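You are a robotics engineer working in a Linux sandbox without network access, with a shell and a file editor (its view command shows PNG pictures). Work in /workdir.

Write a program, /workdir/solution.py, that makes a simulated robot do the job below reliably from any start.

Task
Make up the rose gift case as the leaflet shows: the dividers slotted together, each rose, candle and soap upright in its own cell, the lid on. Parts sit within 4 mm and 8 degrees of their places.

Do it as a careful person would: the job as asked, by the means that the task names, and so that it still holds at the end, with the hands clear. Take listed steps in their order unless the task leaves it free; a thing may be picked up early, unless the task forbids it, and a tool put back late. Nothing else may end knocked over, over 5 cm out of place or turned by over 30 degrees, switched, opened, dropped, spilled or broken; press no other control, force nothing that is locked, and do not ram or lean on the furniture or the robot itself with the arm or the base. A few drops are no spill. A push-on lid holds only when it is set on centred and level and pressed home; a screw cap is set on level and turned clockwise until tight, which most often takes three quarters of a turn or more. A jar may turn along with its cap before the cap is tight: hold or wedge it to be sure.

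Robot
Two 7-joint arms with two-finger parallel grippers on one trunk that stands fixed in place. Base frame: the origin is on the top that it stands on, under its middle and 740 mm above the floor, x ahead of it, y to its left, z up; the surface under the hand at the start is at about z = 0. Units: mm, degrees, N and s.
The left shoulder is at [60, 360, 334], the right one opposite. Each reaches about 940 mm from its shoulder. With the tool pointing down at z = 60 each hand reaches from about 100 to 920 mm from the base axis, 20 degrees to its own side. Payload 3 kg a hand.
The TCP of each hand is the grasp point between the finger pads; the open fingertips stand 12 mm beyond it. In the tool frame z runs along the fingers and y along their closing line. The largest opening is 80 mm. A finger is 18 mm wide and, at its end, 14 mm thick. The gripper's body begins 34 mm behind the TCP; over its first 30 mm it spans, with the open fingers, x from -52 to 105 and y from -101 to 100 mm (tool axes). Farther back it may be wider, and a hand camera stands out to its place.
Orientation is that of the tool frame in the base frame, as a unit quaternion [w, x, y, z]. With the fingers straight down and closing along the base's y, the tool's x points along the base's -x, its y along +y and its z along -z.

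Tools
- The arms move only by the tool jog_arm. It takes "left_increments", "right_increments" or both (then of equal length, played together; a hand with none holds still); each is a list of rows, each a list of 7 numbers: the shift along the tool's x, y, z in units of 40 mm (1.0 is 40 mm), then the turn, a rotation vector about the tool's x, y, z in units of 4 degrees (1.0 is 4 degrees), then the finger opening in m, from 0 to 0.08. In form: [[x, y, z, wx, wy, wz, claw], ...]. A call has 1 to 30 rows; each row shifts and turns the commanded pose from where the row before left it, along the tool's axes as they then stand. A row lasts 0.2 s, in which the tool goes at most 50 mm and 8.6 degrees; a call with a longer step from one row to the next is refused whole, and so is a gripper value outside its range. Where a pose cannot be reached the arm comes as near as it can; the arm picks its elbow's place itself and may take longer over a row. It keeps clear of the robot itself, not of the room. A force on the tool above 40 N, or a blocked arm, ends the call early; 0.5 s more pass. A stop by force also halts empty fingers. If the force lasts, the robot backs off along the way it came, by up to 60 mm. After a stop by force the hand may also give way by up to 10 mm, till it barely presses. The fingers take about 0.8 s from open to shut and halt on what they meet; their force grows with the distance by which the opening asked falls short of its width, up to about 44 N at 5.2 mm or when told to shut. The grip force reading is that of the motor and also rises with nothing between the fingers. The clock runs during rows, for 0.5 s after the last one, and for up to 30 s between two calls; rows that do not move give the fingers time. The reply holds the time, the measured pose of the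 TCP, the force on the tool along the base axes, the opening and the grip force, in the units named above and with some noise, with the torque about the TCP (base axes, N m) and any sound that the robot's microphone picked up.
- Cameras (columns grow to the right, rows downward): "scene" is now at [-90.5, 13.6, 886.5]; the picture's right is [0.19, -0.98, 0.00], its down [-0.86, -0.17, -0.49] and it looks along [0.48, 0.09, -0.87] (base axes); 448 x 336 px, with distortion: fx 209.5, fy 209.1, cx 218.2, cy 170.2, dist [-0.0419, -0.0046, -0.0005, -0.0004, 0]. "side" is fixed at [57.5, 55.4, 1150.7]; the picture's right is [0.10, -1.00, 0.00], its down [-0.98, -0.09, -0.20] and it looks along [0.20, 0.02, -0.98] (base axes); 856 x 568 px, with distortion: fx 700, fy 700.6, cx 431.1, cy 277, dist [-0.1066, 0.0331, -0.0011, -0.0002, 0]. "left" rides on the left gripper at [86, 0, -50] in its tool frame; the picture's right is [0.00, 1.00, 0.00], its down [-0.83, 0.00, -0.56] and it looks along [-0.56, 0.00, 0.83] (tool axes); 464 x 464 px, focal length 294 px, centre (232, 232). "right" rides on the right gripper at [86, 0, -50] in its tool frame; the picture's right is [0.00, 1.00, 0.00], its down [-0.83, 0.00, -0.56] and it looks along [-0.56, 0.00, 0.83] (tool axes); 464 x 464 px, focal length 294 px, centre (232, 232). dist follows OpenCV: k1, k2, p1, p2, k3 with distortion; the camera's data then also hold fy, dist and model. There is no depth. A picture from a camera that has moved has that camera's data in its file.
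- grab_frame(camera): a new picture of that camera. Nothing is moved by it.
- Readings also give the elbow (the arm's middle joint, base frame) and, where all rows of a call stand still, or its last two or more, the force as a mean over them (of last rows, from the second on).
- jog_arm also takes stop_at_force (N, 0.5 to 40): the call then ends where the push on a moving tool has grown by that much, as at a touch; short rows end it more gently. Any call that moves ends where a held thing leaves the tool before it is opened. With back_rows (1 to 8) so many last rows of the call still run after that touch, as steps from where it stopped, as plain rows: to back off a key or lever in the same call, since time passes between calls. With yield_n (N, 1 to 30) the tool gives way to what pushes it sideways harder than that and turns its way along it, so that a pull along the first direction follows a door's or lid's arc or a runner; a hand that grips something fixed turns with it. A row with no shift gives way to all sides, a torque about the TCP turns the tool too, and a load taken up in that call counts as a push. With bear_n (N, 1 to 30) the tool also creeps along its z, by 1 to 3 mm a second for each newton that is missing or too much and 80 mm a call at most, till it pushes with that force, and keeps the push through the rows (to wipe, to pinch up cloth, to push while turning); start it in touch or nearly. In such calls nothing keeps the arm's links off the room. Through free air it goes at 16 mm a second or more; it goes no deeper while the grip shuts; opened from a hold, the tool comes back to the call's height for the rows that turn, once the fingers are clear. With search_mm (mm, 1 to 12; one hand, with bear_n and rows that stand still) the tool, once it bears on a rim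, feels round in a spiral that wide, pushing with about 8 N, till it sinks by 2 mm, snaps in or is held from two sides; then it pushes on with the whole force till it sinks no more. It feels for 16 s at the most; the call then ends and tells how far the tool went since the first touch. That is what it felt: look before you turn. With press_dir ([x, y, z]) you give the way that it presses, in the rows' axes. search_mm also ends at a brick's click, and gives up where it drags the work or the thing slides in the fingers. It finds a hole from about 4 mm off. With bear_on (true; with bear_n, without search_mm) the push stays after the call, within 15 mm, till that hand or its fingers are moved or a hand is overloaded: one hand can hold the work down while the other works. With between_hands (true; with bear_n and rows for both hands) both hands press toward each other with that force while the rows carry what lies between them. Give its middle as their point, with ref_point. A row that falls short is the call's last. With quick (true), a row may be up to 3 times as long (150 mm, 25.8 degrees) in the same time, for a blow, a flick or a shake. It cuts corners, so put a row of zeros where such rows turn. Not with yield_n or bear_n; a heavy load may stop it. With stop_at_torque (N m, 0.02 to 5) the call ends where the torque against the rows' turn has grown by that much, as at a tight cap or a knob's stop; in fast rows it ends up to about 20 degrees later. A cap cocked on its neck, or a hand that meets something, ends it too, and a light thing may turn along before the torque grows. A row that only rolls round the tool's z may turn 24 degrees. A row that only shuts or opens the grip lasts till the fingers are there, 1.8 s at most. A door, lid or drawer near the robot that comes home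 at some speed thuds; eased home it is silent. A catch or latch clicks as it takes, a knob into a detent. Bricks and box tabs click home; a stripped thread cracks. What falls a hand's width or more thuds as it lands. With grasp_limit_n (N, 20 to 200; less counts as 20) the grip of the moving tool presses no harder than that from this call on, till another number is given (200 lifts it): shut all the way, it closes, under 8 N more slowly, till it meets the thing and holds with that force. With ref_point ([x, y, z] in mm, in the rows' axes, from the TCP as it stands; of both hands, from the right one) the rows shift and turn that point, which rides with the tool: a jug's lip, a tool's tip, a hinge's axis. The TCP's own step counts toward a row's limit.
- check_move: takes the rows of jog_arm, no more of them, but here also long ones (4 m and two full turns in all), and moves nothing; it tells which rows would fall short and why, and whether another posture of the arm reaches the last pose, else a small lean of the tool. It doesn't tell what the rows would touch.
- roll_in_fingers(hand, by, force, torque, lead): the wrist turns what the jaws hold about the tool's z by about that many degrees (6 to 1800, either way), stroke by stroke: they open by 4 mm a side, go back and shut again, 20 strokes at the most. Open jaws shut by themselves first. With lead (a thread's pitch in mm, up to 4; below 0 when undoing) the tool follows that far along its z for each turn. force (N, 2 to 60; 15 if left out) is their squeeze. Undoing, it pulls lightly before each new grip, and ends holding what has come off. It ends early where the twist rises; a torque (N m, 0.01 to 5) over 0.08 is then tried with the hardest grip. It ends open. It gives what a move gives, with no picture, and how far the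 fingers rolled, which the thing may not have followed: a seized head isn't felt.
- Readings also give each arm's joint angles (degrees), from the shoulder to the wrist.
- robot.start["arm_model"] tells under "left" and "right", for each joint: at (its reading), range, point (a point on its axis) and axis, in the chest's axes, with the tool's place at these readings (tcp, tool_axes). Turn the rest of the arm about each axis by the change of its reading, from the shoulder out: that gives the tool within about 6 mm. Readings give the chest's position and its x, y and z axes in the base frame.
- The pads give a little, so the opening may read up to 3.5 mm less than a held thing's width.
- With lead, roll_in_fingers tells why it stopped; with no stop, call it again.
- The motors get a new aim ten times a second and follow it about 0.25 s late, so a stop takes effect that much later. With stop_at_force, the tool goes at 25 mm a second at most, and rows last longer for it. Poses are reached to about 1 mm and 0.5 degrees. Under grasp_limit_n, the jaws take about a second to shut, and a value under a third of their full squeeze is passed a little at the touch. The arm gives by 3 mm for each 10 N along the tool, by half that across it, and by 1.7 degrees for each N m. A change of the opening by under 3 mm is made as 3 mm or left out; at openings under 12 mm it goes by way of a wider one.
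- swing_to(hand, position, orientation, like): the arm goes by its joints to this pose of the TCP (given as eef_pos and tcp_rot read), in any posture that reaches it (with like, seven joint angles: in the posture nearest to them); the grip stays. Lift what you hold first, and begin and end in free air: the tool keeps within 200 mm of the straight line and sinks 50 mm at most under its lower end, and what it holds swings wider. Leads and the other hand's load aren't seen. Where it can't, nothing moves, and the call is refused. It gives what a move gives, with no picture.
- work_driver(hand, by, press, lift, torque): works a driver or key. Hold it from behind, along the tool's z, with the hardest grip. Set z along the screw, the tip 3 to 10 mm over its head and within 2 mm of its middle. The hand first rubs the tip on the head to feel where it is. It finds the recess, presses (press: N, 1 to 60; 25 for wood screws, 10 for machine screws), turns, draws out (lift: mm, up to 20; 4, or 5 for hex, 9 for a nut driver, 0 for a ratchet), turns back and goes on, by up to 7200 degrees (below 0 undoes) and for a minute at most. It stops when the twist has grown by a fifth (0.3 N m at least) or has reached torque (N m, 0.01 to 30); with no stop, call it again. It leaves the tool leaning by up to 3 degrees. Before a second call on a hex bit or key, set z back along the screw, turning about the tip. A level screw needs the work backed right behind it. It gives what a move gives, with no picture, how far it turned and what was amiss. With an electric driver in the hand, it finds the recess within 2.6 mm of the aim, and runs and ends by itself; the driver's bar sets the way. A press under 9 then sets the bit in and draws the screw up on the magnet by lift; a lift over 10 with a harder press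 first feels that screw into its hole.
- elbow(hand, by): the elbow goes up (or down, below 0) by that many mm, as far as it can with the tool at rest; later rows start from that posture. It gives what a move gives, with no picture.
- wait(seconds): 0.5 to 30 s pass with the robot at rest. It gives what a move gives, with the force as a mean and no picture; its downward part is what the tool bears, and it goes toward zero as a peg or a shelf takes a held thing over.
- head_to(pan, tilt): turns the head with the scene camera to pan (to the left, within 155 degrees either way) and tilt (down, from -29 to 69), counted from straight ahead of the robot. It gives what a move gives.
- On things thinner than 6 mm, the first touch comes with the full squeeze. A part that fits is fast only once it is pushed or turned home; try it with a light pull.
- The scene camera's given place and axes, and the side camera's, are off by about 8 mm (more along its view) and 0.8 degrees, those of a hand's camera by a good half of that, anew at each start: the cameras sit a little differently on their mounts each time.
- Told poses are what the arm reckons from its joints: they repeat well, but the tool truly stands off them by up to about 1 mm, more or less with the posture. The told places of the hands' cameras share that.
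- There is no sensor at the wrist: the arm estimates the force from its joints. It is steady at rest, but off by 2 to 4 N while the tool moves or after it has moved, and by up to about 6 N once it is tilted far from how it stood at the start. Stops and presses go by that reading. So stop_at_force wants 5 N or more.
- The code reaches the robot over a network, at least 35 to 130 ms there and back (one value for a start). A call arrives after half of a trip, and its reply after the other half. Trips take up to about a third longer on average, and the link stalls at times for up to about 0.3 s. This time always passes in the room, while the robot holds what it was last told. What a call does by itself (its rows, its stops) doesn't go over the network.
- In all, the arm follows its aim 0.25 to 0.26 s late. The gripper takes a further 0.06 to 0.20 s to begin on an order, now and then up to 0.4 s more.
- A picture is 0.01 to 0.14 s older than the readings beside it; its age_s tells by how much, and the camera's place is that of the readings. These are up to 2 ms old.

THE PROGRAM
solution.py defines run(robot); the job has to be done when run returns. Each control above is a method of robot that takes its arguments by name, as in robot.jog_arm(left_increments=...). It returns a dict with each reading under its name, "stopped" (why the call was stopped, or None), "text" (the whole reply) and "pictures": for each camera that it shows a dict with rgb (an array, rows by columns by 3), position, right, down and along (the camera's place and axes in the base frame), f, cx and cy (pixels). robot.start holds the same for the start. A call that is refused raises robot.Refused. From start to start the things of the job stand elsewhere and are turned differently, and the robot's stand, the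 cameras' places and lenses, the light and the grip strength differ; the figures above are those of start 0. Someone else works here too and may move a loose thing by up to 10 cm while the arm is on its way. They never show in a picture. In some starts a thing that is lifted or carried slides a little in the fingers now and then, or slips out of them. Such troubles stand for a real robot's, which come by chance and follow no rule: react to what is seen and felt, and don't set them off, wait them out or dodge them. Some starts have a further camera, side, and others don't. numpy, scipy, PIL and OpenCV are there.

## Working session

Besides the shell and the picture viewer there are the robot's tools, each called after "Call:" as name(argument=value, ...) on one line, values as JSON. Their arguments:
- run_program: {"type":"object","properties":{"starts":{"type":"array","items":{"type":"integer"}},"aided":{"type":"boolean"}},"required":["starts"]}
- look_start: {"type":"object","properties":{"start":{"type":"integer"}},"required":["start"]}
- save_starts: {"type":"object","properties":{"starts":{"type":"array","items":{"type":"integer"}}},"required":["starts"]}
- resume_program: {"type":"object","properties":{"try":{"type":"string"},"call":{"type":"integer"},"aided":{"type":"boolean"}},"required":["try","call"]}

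Start 0 reads:
time_s: 0.0
left_eef_pos: [546.0, 260.9, 250.0]
left_tcp_rot: [0.0, -0.001, 1.0, 0.0]
left_force: [0.0, 0.0, 0.0]
left_ft_torque: [0.0, 0.0, 0.0]
left_width: 80.0
left_grip_force: 0.0
left_joint angles: [5.6, -2.7, 5.9, 134.8, 0.4, 47.8, 11.3]
left_elbow: [126.0, 345.1, 653.1]
right_eef_pos: [578.9, -233.4, 243.0]
right_tcp_rot: [0.0, 0.0, 1.0, 0.0]
right_force: [0.0, 0.0, 0.0]
right_ft_torque: [0.0, 0.0, 0.0]
right_width: 80.0
right_grip_force: 0.0
right_joint angles: [9.3, 4.0, 4.4, 127.7, -0.4, 48.3, 14.0]
right_elbow: [161.2, -337.1, 644.0]
chest position: [-0.1, 0.0, 333.9]
chest axes: [[1.0, 0.0, 0.0], [0.0, 1.0, 0.0], [0.0, 0.0, 1.0]]
head pan, tilt: [11.0, 60.8]
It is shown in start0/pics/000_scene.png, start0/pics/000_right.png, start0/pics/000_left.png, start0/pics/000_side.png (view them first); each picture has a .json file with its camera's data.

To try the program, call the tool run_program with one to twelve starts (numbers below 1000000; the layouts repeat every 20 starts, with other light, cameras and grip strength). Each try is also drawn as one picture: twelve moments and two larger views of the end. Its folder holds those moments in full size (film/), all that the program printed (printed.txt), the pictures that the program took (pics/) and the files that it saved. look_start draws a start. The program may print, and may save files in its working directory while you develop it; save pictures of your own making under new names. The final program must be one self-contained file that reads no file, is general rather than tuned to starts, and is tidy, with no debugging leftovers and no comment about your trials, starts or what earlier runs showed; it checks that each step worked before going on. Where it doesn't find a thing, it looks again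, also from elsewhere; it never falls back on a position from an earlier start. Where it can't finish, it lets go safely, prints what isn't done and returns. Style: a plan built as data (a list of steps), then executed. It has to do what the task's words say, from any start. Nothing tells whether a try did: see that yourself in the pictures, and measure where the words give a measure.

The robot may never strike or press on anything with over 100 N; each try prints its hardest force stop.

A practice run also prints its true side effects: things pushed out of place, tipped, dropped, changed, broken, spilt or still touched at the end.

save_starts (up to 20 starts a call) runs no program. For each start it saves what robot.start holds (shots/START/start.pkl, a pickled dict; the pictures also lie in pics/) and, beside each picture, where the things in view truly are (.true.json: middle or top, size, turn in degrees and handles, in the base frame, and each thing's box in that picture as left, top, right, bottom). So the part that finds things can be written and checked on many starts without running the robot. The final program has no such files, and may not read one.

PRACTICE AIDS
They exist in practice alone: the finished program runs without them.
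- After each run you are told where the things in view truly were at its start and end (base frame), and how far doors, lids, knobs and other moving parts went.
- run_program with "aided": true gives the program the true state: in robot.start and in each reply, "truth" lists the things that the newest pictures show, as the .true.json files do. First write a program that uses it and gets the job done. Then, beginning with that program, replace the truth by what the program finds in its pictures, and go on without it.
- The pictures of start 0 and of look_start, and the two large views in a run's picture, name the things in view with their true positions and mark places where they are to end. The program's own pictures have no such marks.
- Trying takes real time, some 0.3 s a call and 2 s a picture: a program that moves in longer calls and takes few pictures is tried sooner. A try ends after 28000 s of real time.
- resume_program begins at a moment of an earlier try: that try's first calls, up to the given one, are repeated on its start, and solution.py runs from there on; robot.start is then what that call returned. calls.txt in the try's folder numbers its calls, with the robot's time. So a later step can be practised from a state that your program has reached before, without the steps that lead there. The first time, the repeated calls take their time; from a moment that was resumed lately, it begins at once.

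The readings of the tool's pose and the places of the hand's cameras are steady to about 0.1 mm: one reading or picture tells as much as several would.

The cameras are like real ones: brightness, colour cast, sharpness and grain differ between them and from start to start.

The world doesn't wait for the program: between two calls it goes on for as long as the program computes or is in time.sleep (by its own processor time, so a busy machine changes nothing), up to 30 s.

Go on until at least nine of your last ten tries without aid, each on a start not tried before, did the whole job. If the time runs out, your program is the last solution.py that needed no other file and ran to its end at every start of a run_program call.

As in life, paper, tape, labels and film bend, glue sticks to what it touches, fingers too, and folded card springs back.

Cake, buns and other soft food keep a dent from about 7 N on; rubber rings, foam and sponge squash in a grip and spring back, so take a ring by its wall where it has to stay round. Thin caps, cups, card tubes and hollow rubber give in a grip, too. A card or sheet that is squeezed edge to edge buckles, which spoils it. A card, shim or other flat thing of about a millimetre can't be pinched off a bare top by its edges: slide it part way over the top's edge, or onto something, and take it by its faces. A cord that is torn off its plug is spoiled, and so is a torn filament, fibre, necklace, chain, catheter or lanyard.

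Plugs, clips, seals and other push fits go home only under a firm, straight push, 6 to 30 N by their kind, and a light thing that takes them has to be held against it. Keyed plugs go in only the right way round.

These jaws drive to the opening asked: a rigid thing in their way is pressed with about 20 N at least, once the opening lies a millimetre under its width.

```bash
cd /workdir; ls -laR . | head -60; nproc; free -g; python3 -c "import cv2, numpy, scipy; print(cv2.__version__, numpy.__version__, scipy.__version__)"
```

```text
.:
total 16
drwxr-xr-x  4 agent agent 4096 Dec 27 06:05 .
drwxr-xr-x 22 root  root  4096 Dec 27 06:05 ..
drwxr-xr-x  2 agent agent 4096 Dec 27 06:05 pics
drwxr-xr-x  3 agent agent 4096 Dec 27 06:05 start0

./pics:
total 8
drwxr-xr-x 2 agent agent 4096 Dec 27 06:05 .
drwxr-xr-x 4 agent agent 4096 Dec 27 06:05 ..

./start0:
total 12
drwxr-xr-x 3 agent agent 4096 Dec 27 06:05 .
drwxr-xr-x 4 agent agent 4096 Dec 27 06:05 ..
drwxr-xr-x 2 agent agent 4096 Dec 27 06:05 pics

./start0/pics:
total 1372
drwxr-xr-x 2 agent agent   4096 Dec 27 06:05 .
drwxr-xr-x 3 agent agent   4096 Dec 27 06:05 ..
-rw-r--r-- 1 agent agent    192 Jan  1  1970 000_left.json
-rw-r--r-- 1 agent agent 230503 Jan  1  1970 000_left.png
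-rw-r--r-- 1 agent agent    193 Jan  1  1970 000_right.json
-rw-r--r-- 1 agent agent 251721 Jan  1  1970 000_right.png
-rw-r--r-- 1 agent agent    273 Jan  1  1970 000_scene.json
-rw-r--r-- 1 agent agent 240070 Jan  1  1970 000_scene.png
-rw-r--r-- 1 agent agent    274 Jan  1  1970 000_side.json
-rw-r--r-- 1 agent agent 647691 Jan  1  1970 000_side.png
2
               total        used        free      shared  buff/cache   available
Mem:               3           0           3           0           0           3
Swap:              0           0           0
4.12.0 2.3.5 1.16.1
```

View /workdir/start0/pics/000_scene.png

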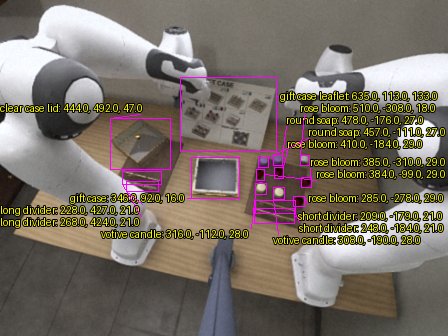

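View /workdir/start0/pics/000_side.png

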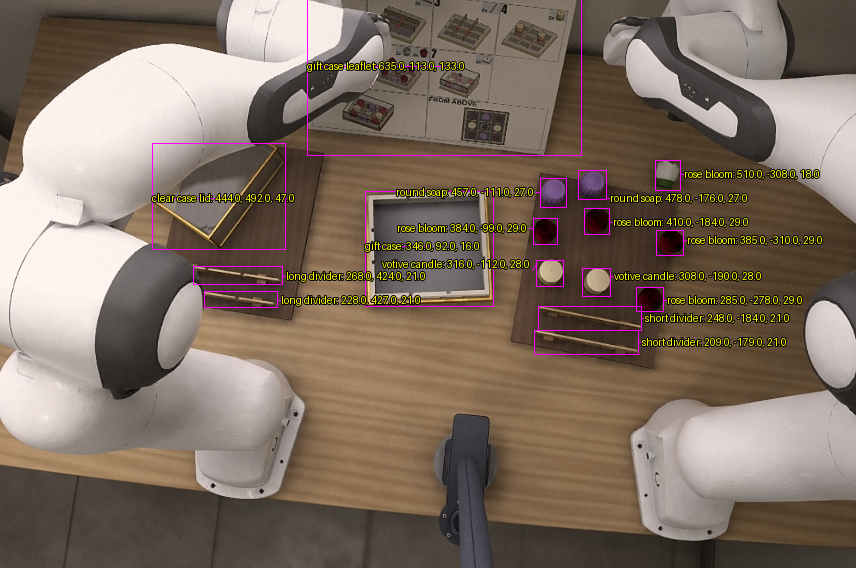

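View /workdir/start0/pics/000_left.png

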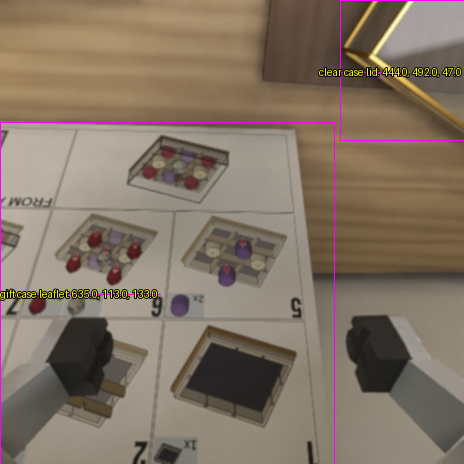

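View /workdir/start0/pics/000_right.png

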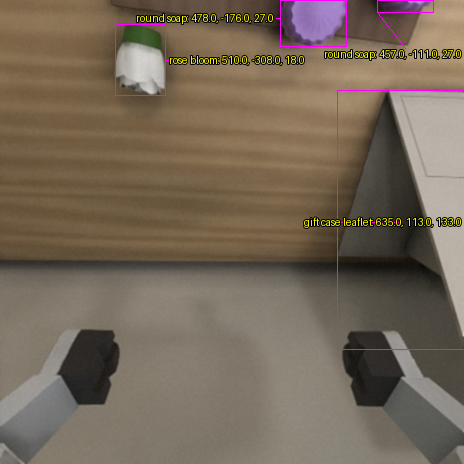

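Call:
save_starts(starts=[0,1,2,3,4,5,6,7,8,9,10,11,12,13,14,15,16,17,18,19])

```text
shots/0: start.pkl, pics/000_scene.true.json, pics/000_right.true.json, pics/000_left.true.json, pics/000_side.true.json
shots/1: start.pkl, pics/000_scene.true.json, pics/000_right.true.json, pics/000_left.true.json, pics/000_side.true.json
shots/2: start.pkl, pics/000_scene.true.json, pics/000_right.true.json, pics/000_left.true.json, pics/000_side.true.json
shots/3: start.pkl, pics/000_scene.true.json, pics/000_right.true.json, pics/000_left.true.json, pics/000_side.true.json
shots/4: start.pkl, pics/000_scene.true.json, pics/000_right.true.json, pics/000_left.true.json, pics/000_side.true.json
shots/5: start.pkl, pics/000_scene.true.json, pics/000_right.true.json, pics/000_left.true.json, pics/000_side.true.json
shots/6: start.pkl, pics/000_scene.true.json, pics/000_right.true.json, pics/000_left.true.json, pics/000_side.true.json
shots/7: start.pkl, pics/000_scene.true.json, pics/000_right.true.json, pics/000_left.true.json, pics/000_side.true.json
shots/8: start.pkl, pics/000_scene.true.json, pics/000_right.true.json, pics/000_left.true.json, pics/000_side.true.json
shots/9: start.pkl, pics/000_scene.true.json, pics/000_right.true.json, pics/000_left.true.json, pics/000_side.true.json
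shots/10: start.pkl, pics/000_scene.true.json, pics/000_right.true.json, pics/000_left.true.json, pics/000_side.true.json
shots/11: start.pkl, pics/000_scene.true.json, pics/000_right.true.json, pics/000_left.true.json, pics/000_side.true.json
shots/12: start.pkl, pics/000_scene.true.json, pics/000_right.true.json, pics/000_left.true.json, pics/000_side.true.json
shots/13: start.pkl, pics/000_scene.true.json, pics/000_right.true.json, pics/000_left.true.json, pics/000_side.true.json
shots/14: start.pkl, pics/000_scene.true.json, pics/000_right.true.json, pics/000_left.true.json, pics/000_side.true.json
shots/15: start.pkl, pics/000_scene.true.json, pics/000_right.true.json, pics/000_left.true.json, pics/000_side.true.json
shots/16: start.pkl, pics/000_scene.true.json, pics/000_right.true.json, pics/000_left.true.json, pics/000_side.true.json
shots/17: start.pkl, pics/000_scene.true.json, pics/000_right.true.json, pics/000_left.true.json, pics/000_side.true.json
shots/18: start.pkl, pics/000_scene.true.json, pics/000_right.true.json, pics/000_left.true.json, pics/000_side.true.json
shots/19: start.pkl, pics/000_scene.true.json, pics/000_right.true.json, pics/000_left.true.json, pics/000_side.true.json
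```

```bash
cd /workdir; cat start0/pics/*.json; ls -R shots | head -40
```

```text
{"position": [459.4, 260.6, 301.3], "right": [-0.0014, 1.0, 0.0008], "down": [0.8256, 0.0007, 0.5643], "along": [0.5643, 0.0013, -0.8255], "f": 294.0, "cx": 232.0, "cy": 232.0, "age_s": 0.036}{"position": [492.9, -232.7, 293.3], "right": [-0.0001, 1.0, 0.0005], "down": [0.8259, -0.0002, 0.5639], "along": [0.5639, 0.0005, -0.8259], "f": 294.0, "cx": 232.0, "cy": 232.0, "age_s": 0.03}{"position": [-90.5, 13.6, 886.5], "right": [0.1917, -0.9815, 0.0], "down": [-0.8569, -0.1673, -0.4876], "along": [0.4786, 0.0935, -0.873], "f": 209.5, "cx": 218.2, "cy": 170.2, "fy": 209.1, "dist": [-0.0419, -0.0046, -0.0005, -0.0004, 0], "model": "radial", "age_s": 0.02}{"position": [57.5, 55.4, 1150.7], "right": [0.0952, -0.9955, 0.0], "down": [-0.9753, -0.0933, -0.2004], "along": [0.1995, 0.0191, -0.9797], "f": 700.0, "cx": 431.1, "cy": 277.0, "fy": 700.6, "dist": [-0.1066, 0.0331, -0.0011, -0.0002, 0], "model": "radial", "age_s": 0.019}shots:
0
1
10
11
12
13
14
15
16
17
18
19
2
3
4
5
6
7
8
9

shots/0:
pics
start.pkl

shots/0/pics:
000_left.json
000_left.png
000_left.true.json
000_right.json
000_right.png
000_right.true.json
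000_scene.json
000_scene.png
000_scene.true.json
000_side.json
000_side.png
000_side.true.json
```

```bash
cd /workdir; cat shots/0/pics/000_side.true.json; echo; python3 -c "
import pickle
d=pickle.load(open('shots/0/start.pkl','rb'))
for k,v in d.items():
    if k=='pictures':
        for c,p in v.items(): print(c,{a:(b if a!='rgb' else b.shape) for a,b in p.items()})
    else: print(k,':',v)
"
```

```text
{"time_s": 0.0, "things": [{"name": "gift case", "centre": [346.0, 92.0, 16.0], "size": [208.0, 190.0, 31.0], "yaw": 98.0, "tilt": 0, "foot_top_z": [0.0, 31.0], "box": [365, 191, 493, 306]}, {"name": "long divider", "centre": [228.0, 427.0, 21.0], "size": [186.0, 3.0, 26.0], "yaw": -93.0, "tilt": 0, "foot_top_z": [8.0, 34.0], "box": [204, 291, 277, 307]}, {"name": "short divider", "centre": [209.0, -179.0, 21.0], "size": [168.0, 3.0, 26.0], "yaw": -96.0, "tilt": 0, "foot_top_z": [8.0, 34.0], "box": [534, 330, 638, 354]}, {"name": "long divider", "centre": [268.0, 424.0, 21.0], "size": [186.0, 3.0, 26.0], "yaw": -93.0, "tilt": 0, "foot_top_z": [8.0, 34.0], "box": [193, 266, 282, 284]}, {"name": "short divider", "centre": [248.0, -184.0, 21.0], "size": [168.0, 3.0, 26.0], "yaw": -96.0, "tilt": 0, "foot_top_z": [8.0, 34.0], "box": [538, 306, 641, 330]}, {"name": "votive candle", "centre": [316.0, -112.0, 28.0], "size": [38.0, 37.0, 40.0], "yaw": -96.0, "tilt": 0, "foot_top_z": [8.0, 48.0], "box": [536, 260, 563, 286]}, {"name": "votive candle", "centre": [308.0, -190.0, 28.0], "size": [38.0, 37.0, 40.0], "yaw": -96.0, "tilt": 0, "foot_top_z": [8.0, 48.0], "box": [582, 268, 610, 296]}, {"name": "rose bloom", "centre": [285.0, -278.0, 29.0], "size": [41.0, 40.0, 42.0], "yaw": -172.0, "tilt": 0, "foot_top_z": [8.0, 50.0], "box": [636, 287, 663, 311]}, {"name": "rose bloom",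 "centre": [384.0, -99.0, 29.0], "size": [41.0, 40.0, 42.0], "yaw": 162.0, "tilt": 0, "foot_top_z": [8.0, 50.0], "box": [533, 218, 557, 244]}, {"name": "rose bloom", "centre": [410.0, -184.0, 29.0], "size": [41.0, 40.0, 42.0], "yaw": 94.0, "tilt": 0, "foot_top_z": [8.0, 50.0], "box": [584, 208, 609, 234]}, {"name": "rose bloom", "centre": [385.0, -310.0, 29.0], "size": [41.0, 40.0, 42.0], "yaw": 15.0, "tilt": 0, "foot_top_z": [8.0, 50.0], "box": [656, 230, 683, 255]}, {"name": "round soap", "centre": [457.0, -111.0, 27.0], "size": [41.0, 40.0, 38.0], "yaw": -83.0, "tilt": 0, "foot_top_z": [8.0, 46.0], "box": [540, 178, 566, 207]}, {"name": "round soap", "centre": [478.0, -176.0, 27.0], "size": [41.0, 40.0, 38.0], "yaw": -25.0, "tilt": 0, "foot_top_z": [8.0, 46.0], "box": [578, 170, 606, 199]}, {"name": "rose bloom", "centre": [510.0, -308.0, 18.0], "size": [41.0, 40.0, 42.0], "yaw": 123.0, "tilt": 78, "foot_top_z": [-10.0, 46.0], "box": [655, 160, 680, 190]}, {"name": "clear case lid", "centre": [444.0, 492.0, 47.0], "size": [206.0, 188.0, 80.0], "yaw": -118.0, "tilt": 4, "foot_top_z": [0.0, 95.0], "box": [152, 143, 285, 249]}, {"name": "gift case leaflet", "centre": [635.0, 113.0, 133.0], "size": [420.0, 193.0, 265.0], "yaw": -92.0, "tilt": 0, "foot_top_z": [0.0, 265.0], "box": [307, -25, 581, 155]}]}
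stopped : None
text : time_s: 0.0
left_eef_pos: [546.0, 260.9, 250.0]
left_tcp_rot: [0.0, -0.001, 1.0, 0.0]
left_force: [0.0, 0.0, 0.0]
left_ft_torque: [0.0, 0.0, 0.0]
left_width: 80.0
left_grip_force: 0.0
left_joint angles: [5.6, -2.7, 5.9, 134.8, 0.4, 47.8, 11.3]
left_elbow: [126.0, 345.1, 653.1]
right_eef_pos: [578.9, -233.4, 243.0]
right_tcp_rot: [0.0, 0.0, 1.0, 0.0]
right_force: [0.0, 0.0, 0.0]
right_ft_torque: [0.0, 0.0, 0.0]
right_width: 80.0
right_grip_force: 0.0
right_joint angles: [9.3, 4.0, 4.4, 127.7, -0.4, 48.3, 14.0]
right_elbow: [161.2, -337.1, 644.0]
chest position: [-0.1, 0.0, 333.9]
chest axes: [[1.0, 0.0, 0.0], [0.0, 1.0, 0.0], [0.0, 0.0, 1.0]]
head pan, tilt: [11.0, 60.8]
time_s : 0.0
left_eef_pos : [546.0, 260.9, 250.0]
left_tcp_rot : [0.0, -0.001, 1.0, 0.0]
left_force : [0.0, 0.0, 0.0]
left_ft_torque : [0.0, 0.0, 0.0]
left_width : 80.0
left_grip_force : 0.0
left_joint angles : [5.6, -2.7, 5.9, 134.8, 0.4, 47.8, 11.3]
left_elbow : [126.0, 345.1, 653.1]
right_eef_pos : [578.9, -233.4, 243.0]
right_tcp_rot : [0.0, 0.0, 1.0, 0.0]
right_force : [0.0, 0.0, 0.0]
right_ft_torque : [0.0, 0.0, 0.0]
right_width : 80.0
right_grip_force : 0.0
right_joint angles : [9.3, 4.0, 4.4, 127.7, -0.4, 48.3, 14.0]
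right_elbow : [161.2, -337.1, 644.0]
chest position : [-0.1, 0.0, 333.9]
chest axes : [[1.0, 0.0, 0.0], [0.0, 1.0, 0.0], [0.0, 0.0, 1.0]]
head pan, tilt : [11.0, 60.8]
scene {'position': array([-90.5,  13.6, 886.5]), 'right': array([ 0.1917, -0.9815,  0.    ]), 'down': array([-0.8569, -0.1673, -0.4876]), 'along': array([ 0.4786,  0.0935, -0.873 ]), 'f': 209.5, 'cx': 218.2, 'cy': 170.2, 'fy': 209.1, 'dist': array([-0.0419, -0.0046, -0.0005, -0.0004,  0.    ]), 'model': 'radial', 'age_s': 0.02, 'rgb': (336, 448, 3)}
right {'position': array([ 492.9, -232.7,  293.3]), 'right': array([-1.e-04,  1.e+00,  5.e-04]), 'down': array([ 8.259e-01, -2.000e-04,  5.639e-01]), 'along': array([ 5.639e-01,  5.000e-04, -8.259e-01]), 'f': 294.0, 'cx': 232.0, 'cy': 232.0, 'age_s': 0.03, 'rgb': (464, 464, 3)}
left {'position': array([459.4, 260.6, 301.3]), 'right': array([-1.4e-03,  1.0e+00,  8.0e-04]), 'down': array([8.256e-01, 7.000e-04, 5.643e-01]), 'along': array([ 0.5643,  0.0013, -0.8255]), 'f': 294.0, 'cx': 232.0, 'cy': 232.0, 'age_s': 0.036, 'rgb': (464, 464, 3)}
side {'position': array([  57.5,   55.4, 1150.7]), 'right': array([ 0.0952, -0.9955,  0.    ]), 'down': array([-0.9753, -0.0933, -0.2004]), 'along': array([ 0.1995,  0.0191, -0.9797]), 'f': 700.0, 'cx': 431.1, 'cy': 277.0, 'fy': 700.6, 'dist': array([-0.1066,  0.0331, -0.0011, -0.0002,  0.    ]), 'model': 'radial', 'age_s': 0.019, 'rgb': (568, 856, 3)}
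arm_model : {'left': {'at': [5.56, -2.65, 5.95, 134.77, 0.39, 47.84, 11.33], 'range': [[-164.0, 164.0], [-99.0, 99.0], [-164.0, 164.0], [6.0, 174.0], [-164.0, 164.0], [-33.0, 179.0], [-209.0, 119.0]], 'point': [[60.0, 360.0, 0.0], [60.0, 360.0, 0.0], [45.4, 361.4, 315.7], [126.2, 345.0, 319.5], [459.7, 278.0, 123.1], [459.7, 278.0, 123.1], [546.1, 260.8, 16.2]], 'axis': [[0.0, 0.0, -1.0], [0.0969, 0.9953, 0.0], [0.0461, -0.0045, -0.9989], [0.1995, 0.9799, 0.0048], [-0.7274, 0.1448, 0.6708], [0.195, 0.9808, -0.0002], [-0.0006, 0.0003, 1.0]], 'slides': [False, False, False, False, False, False, False], 'tcp': [546.1, 260.8, -83.8], 'tool_axes': [[-1.0, -0.0015, -0.0006], [-0.0015, 1.0, -0.0003], [0.0006, -0.0003, -1.0]]}, 'right': {'at': [9.31, 3.96, 4.44, 127.69, -0.42, 48.35, 14.01], 'range': [[-164.0, 164.0], [-99.0, 99.0], [-164.0, 164.0], [6.0, 174.0], [-164.0, 164.0], [-33.0, 179.0], [-209.0, 119.0]], 'point': [[60.0, -360.0, 0.0], [60.0, -360.0, 0.0], [81.5, -356.5, 315.3], [161.5, -336.9, 309.6], [493.3, -254.7, 116.1], [493.3, -254.7, 116.1], [578.7, -233.4, 9.1]], 'axis': [[0.0, 0.0, 1.0], [-0.1618, 0.9868, 0.0], [0.0682, 0.0112, 0.9976], [-0.2376, 0.9714, 0.0054], [0.7251, 0.181, -0.6644], [-0.2423, 0.9702, -0.0001], [0.0003, 0.0, -1.0]], 'slides': [False, False, False, False, False, False, False], 'tcp': [578.7, -233.4, -90.9], 'tool_axes': [[-1.0, -0.0001, -0.0003], [-0.0001, 1.0, 0.0], [0.0003, 0.0, -1.0]]}}
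```

```bash
cd /workdir; mkdir -p v; python3 -c "
import cv2,numpy as np
for g in range(2):
    ims=[cv2.imread(f'shots/{i}/pics/000_side.png') for i in range(g*10,g*10+10)]
    ims=[cv2.resize(cv2.resize(i,(856,568))[0:420,100:760],None,fx=0.8,fy=0.8) for i in ims]
    ims+= [np.zeros_like(ims[0])]*2
    cv2.imwrite(f'v/side{g}.png',np.vstack([np.hstack(ims[r*3:r*3+3]) for r in range(4)]))
"
```

```text
(no output)
```

View /workdir/v/side0.png

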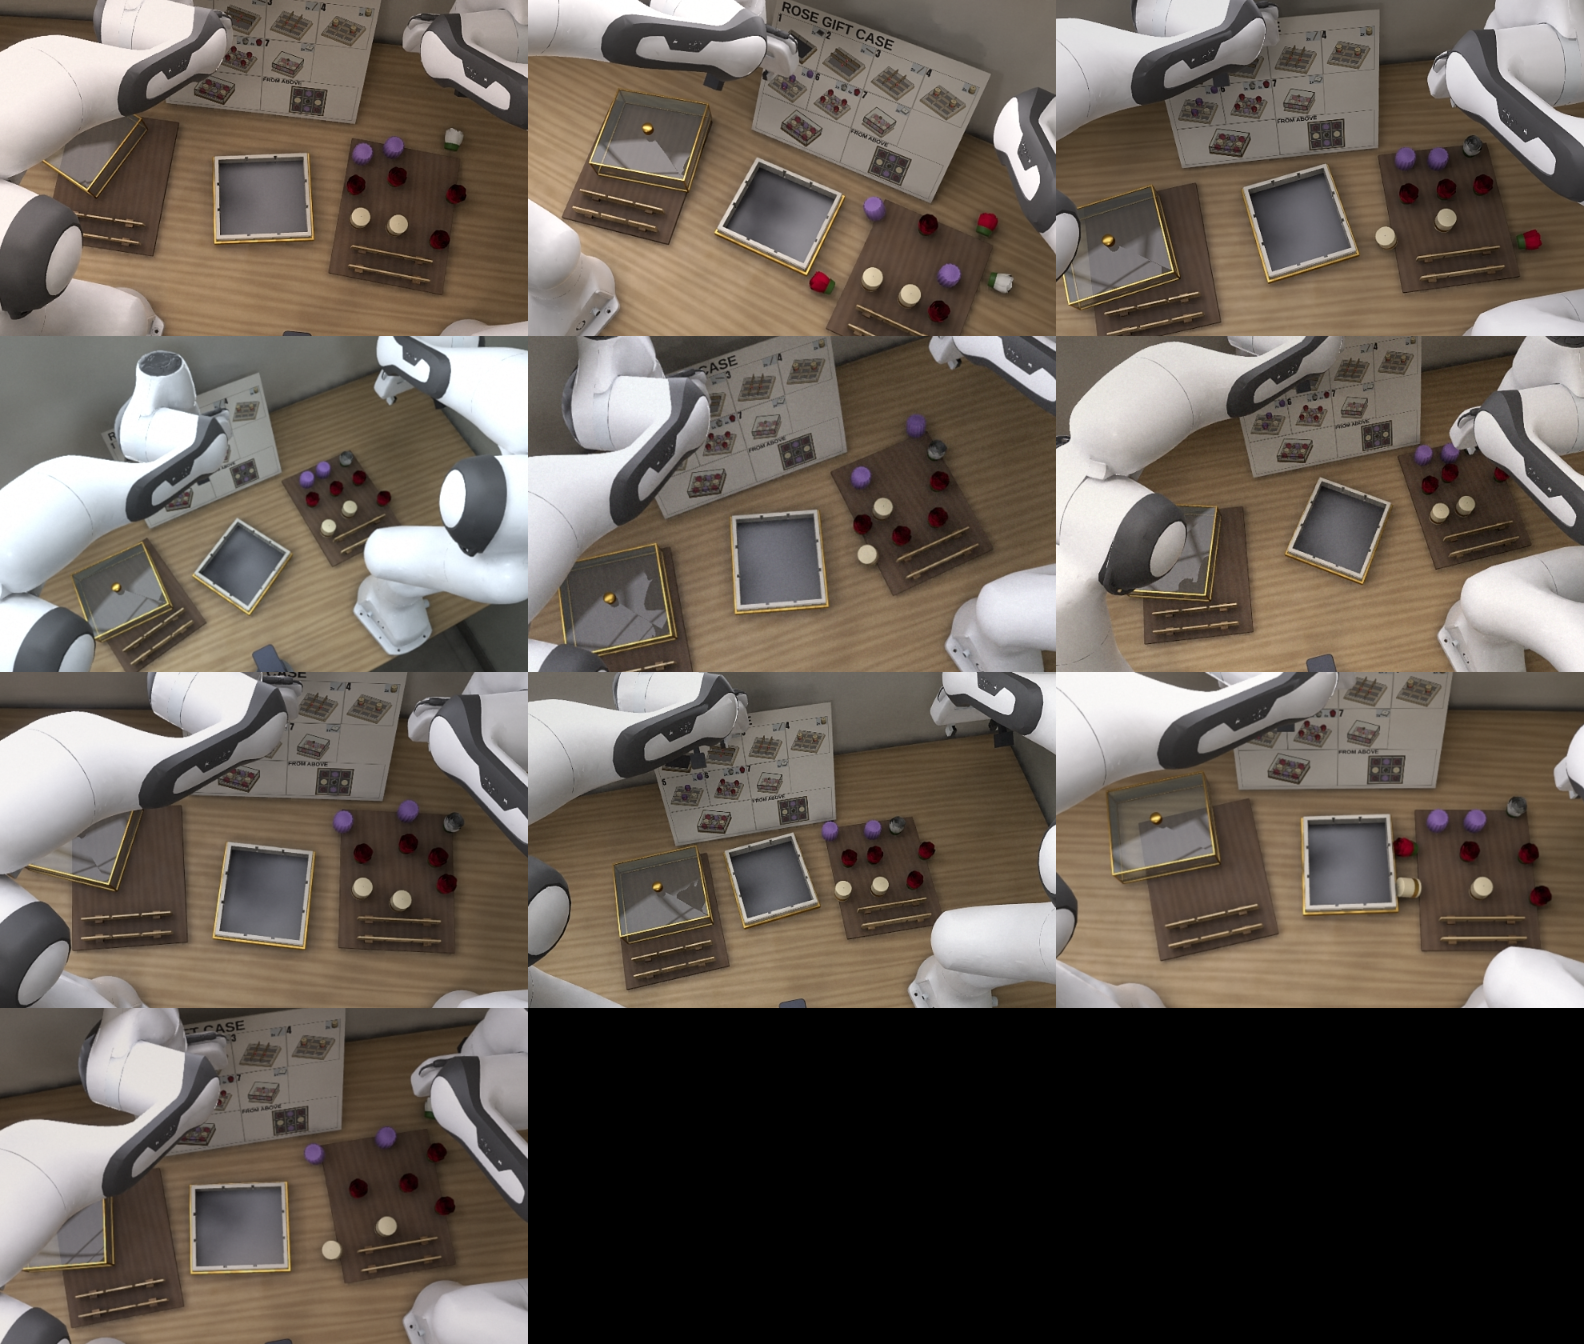

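View /workdir/v/side1.png

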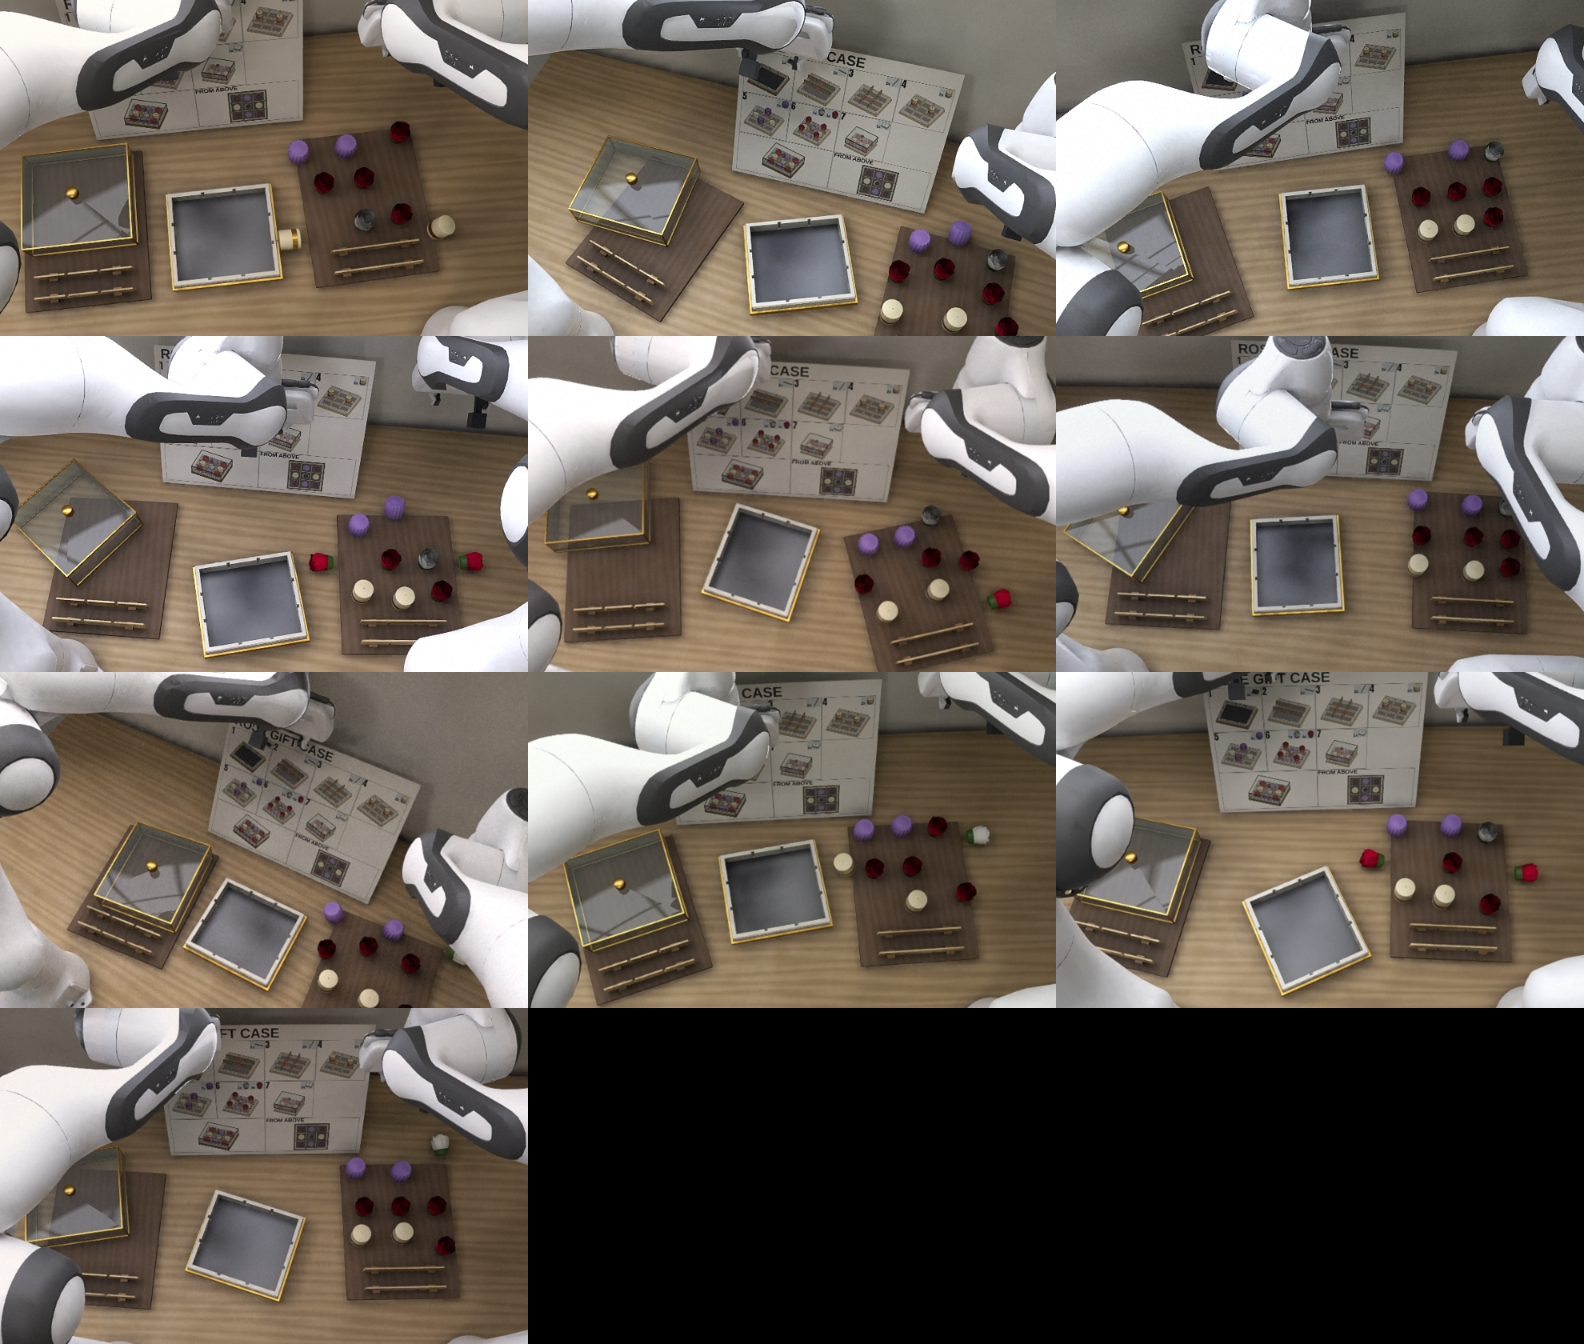

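```bash
cd /workdir; cat > truth.py <<'E'
import json,glob
def truth(s):
    out=[]
    for f in sorted(glob.glob(f'/workdir/shots/{s}/pics/*.true.json')):
        for t in json.load(open(f))['things']:
            if not any(o['name']==t['name'] and o['centre']==t['centre'] for o in out): out.append(t)
    return out
E
python3 -c "
from truth import *
for s in range(20):
    T=truth(s)
    print(s, len(T), ' | '.join(f\"{t['name'].split()[-1] if 'div' not in t['name'] else t['name'][:5]} {[int(x) for x in t['centre']]} {int(t['yaw'])}\"+(f\" T{t['tilt']}\" if t['tilt'] else '') for t in sorted(T,key=lambda t:t['name']) if t['name'] not in('round soap','votive candle') and (t['name']!='rose bloom' or t['tilt'])))
    
import collections
print(collections.Counter((t['name'],tuple(t['size'])) for s in range(20) for t in truth(s)))
"
```

```text
0 16 lid [444, 492, 47] -118 T4 | case [346, 92, 16] 98 | leaflet [635, 113, 133] -92 | long  [228, 427, 21] -93 | long  [268, 424, 21] -93 | bloom [510, -308, 18] 123 T78 | short [209, -179, 21] -96 | short [248, -184, 21] -96
1 16 lid [405, 388, 48] -76 | case [378, 69, 16] -89 | leaflet [633, 10, 133] -89 | long  [216, 367, 21] -78 | long  [256, 375, 21] -78 | bloom [538, -321, 18] 89 T78 | bloom [281, -71, 18] 1 T78 | bloom [436, -385, 18] 178 T78 | short [227, -233, 21] -90 | short [267, -232, 21] -90
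2 16 lid [366, 339, 48] -79 | case [382, -26, 16] -170 | leaflet [627, -5, 133] -91 | long  [206, 270, 21] -84 | long  [246, 274, 21] -84 | bloom [278, -479, 18] -180 T78 | short [230, -330, 21] -90 | short [270, -330, 21] -90
3 16 lid [372, 263, 48] -89 | case [309, -58, 16] -61 | leaflet [620, -75, 133] -90 | long  [205, 216, 21] -79 | long  [244, 223, 21] -79 | short [220, -395, 21] -89 | short [260, -394, 21] -89
4 16 lid [384, 315, 48] -99 | case [352, -18, 16] 163 | leaflet [623, -38, 133] -90 | long  [206, 342, 21] -99 | long  [246, 336, 21] -99 | short [224, -329, 21] -87 | short [264, -327, 21] -87
5 16 lid [387, 258, 48] 163 | case [356, -122, 16] 144 | leaflet [629, -166, 133] -91 | long  [207, 239, 21] -97 | long  [246, 234, 21] -97 | bloom [480, -590, 18] -176 T78 | short [230, -430, 21] -90 | short [270, -430, 21] -90
6 16 lid [419, 441, 46] 78 T3 | case [313, 50, 16] -4 | leaflet [627, 14, 133] -90 | long  [213, 325, 21] -83 | long  [253, 330, 21] -83 | short [227, -225, 21] -91 | short [267, -225, 21] -91
7 16 lid [387, 253, 48] -87 | case [389, -7, 16] 6 | leaflet [624, 6, 133] -90 | long  [207, 243, 21] -87 | long  [247, 245, 21] -87 | short [223, -278, 21] -91 | short [263, -279, 21] -91
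8 16 lid [445, 310, 46] 101 T3 | case [370, -70, 16] 1 | leaflet [637, -50, 133] -90 | long  [221, 192, 21] -77 | long  [260, 201, 21] -77 | bloom [399, -187, 22] 67 T61 | short [210, -330, 21] -91 | short [250, -330, 21] -91
9 16 lid [386, 393, 46] -5 T3 | case [312, 38, 16] 82 | leaflet [586, -4, 133] -91 | long  [184, 298, 21] -88 | long  [224, 299, 21] -88 | bloom [498, -419, 18] -113 T78 | short [180, -280, 21] -90 | short [220, -280, 21] -90
10 16 lid [413, 318, 48] -90 | case [317, 53, 16] 90 | leaflet [640, 76, 133] -91 | long  [233, 319, 21] -90 | long  [273, 319, 21] -90 | short [219, -229, 21] -89 | short [259, -229, 21] -89
11 16 lid [394, 379, 48] 91 | case [348, 11, 16] 114 | board [343, -286, 9] -89 | long  [199, 340, 21] -103 | long  [239, 331, 21] -103 | short [213, -287, 21] -89 | short [253, -287, 21] -89
12 16 lid [373, 360, 48] 102 | case [356, -48, 16] -2 | leaflet [638, -34, 133] -89 | long  [206, 247, 21] -77 | long  [245, 256, 21] -77 | short [230, -330, 21] -90 | short [270, -330, 21] -90
13 16 lid [375, 386, 47] 53 T4 | case [234, 5, 16] 104 | leaflet [589, 10, 133] -91 | long  [165, 296, 21] -89 | long  [205, 297, 21] -89 | bloom [329, -134, 18] -174 T78 | bloom [355, -440, 18] 1 T78 | short [174, -301, 21] -86 | short [214, -299, 21] -86
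14 16 lid [488, 456, 46] -81 T3 | case [388, 103, 16] -15 | leaflet [635, 55, 133] -90 | long  [227, 374, 21] -82 | long  [267, 380, 21] -82 | bloom [334, -386, 18] 158 T78 | short [218, -258, 21] -74 | short [256, -247, 21] -74
15 16 lid [403, 359, 47] 151 T4 | case [321, 4, 16] 5 | leaflet [622, -74, 133] -91 | long  [199, 275, 21] -90 | long  [239, 275, 21] -90 | short [216, -359, 21] -91 | short [256, -360, 21] -91
16 16 lid [366, 296, 48] 7 | case [350, 55, 16] -90 | leaflet [635, 55, 133] -90 | long  [200, 296, 21] -84 | long  [240, 300, 21] -84 | bloom [514, -378, 18] -132 T78 | short [228, -248, 21] -86 | short [268, -245, 21] -86
17 16 lid [387, 354, 48] -74 | case [376, 53, 16] -83 | leaflet [633, 45, 133] -90 | long  [214, 305, 21] -74 | long  [252, 316, 21] -74 | bloom [470, -383, 18] -1 T78 | short [230, -230, 21] -90 | short [270, -230, 21] -90
18 16 lid [393, 403, 48] -104 | case [259, 66, 16] -158 | leaflet [622, 34, 133] -90 | long  [219, 448, 21] -104 | long  [258, 438, 21] -104 | bloom [400, -75, 18] -9 T78 | bloom [361, -388, 18] 171 T78 | short [208, -219, 21] -95 | short [248, -222, 21] -95
19 16 lid [432, 461, 47] -83 T3 | case [332, 98, 16] 71 | leaflet [635, 55, 133] -90 | long  [225, 416, 21] -94 | long  [265, 413, 21] -94 | bloom [549, -338, 18] -41 T78 | short [230, -230, 21] -90 | short [270, -230, 21] -90
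Counter({('rose bloom', (41.0, 40.0, 42.0)): 100, ('long divider', (186.0, 3.0, 26.0)): 40, ('short divider', (168.0, 3.0, 26.0)): 40, ('votive candle', (38.0, 37.0, 40.0)): 40, ('round soap', (41.0, 40.0, 38.0)): 40, ('gift case', (208.0, 190.0, 31.0)): 20, ('clear case lid', (206.0, 188.0, 80.0)): 20, ('gift case leaflet', (420.0, 193.0, 265.0)): 19, ('gift case trimmings board', (240.0, 300.0, 17.0)): 1})
```

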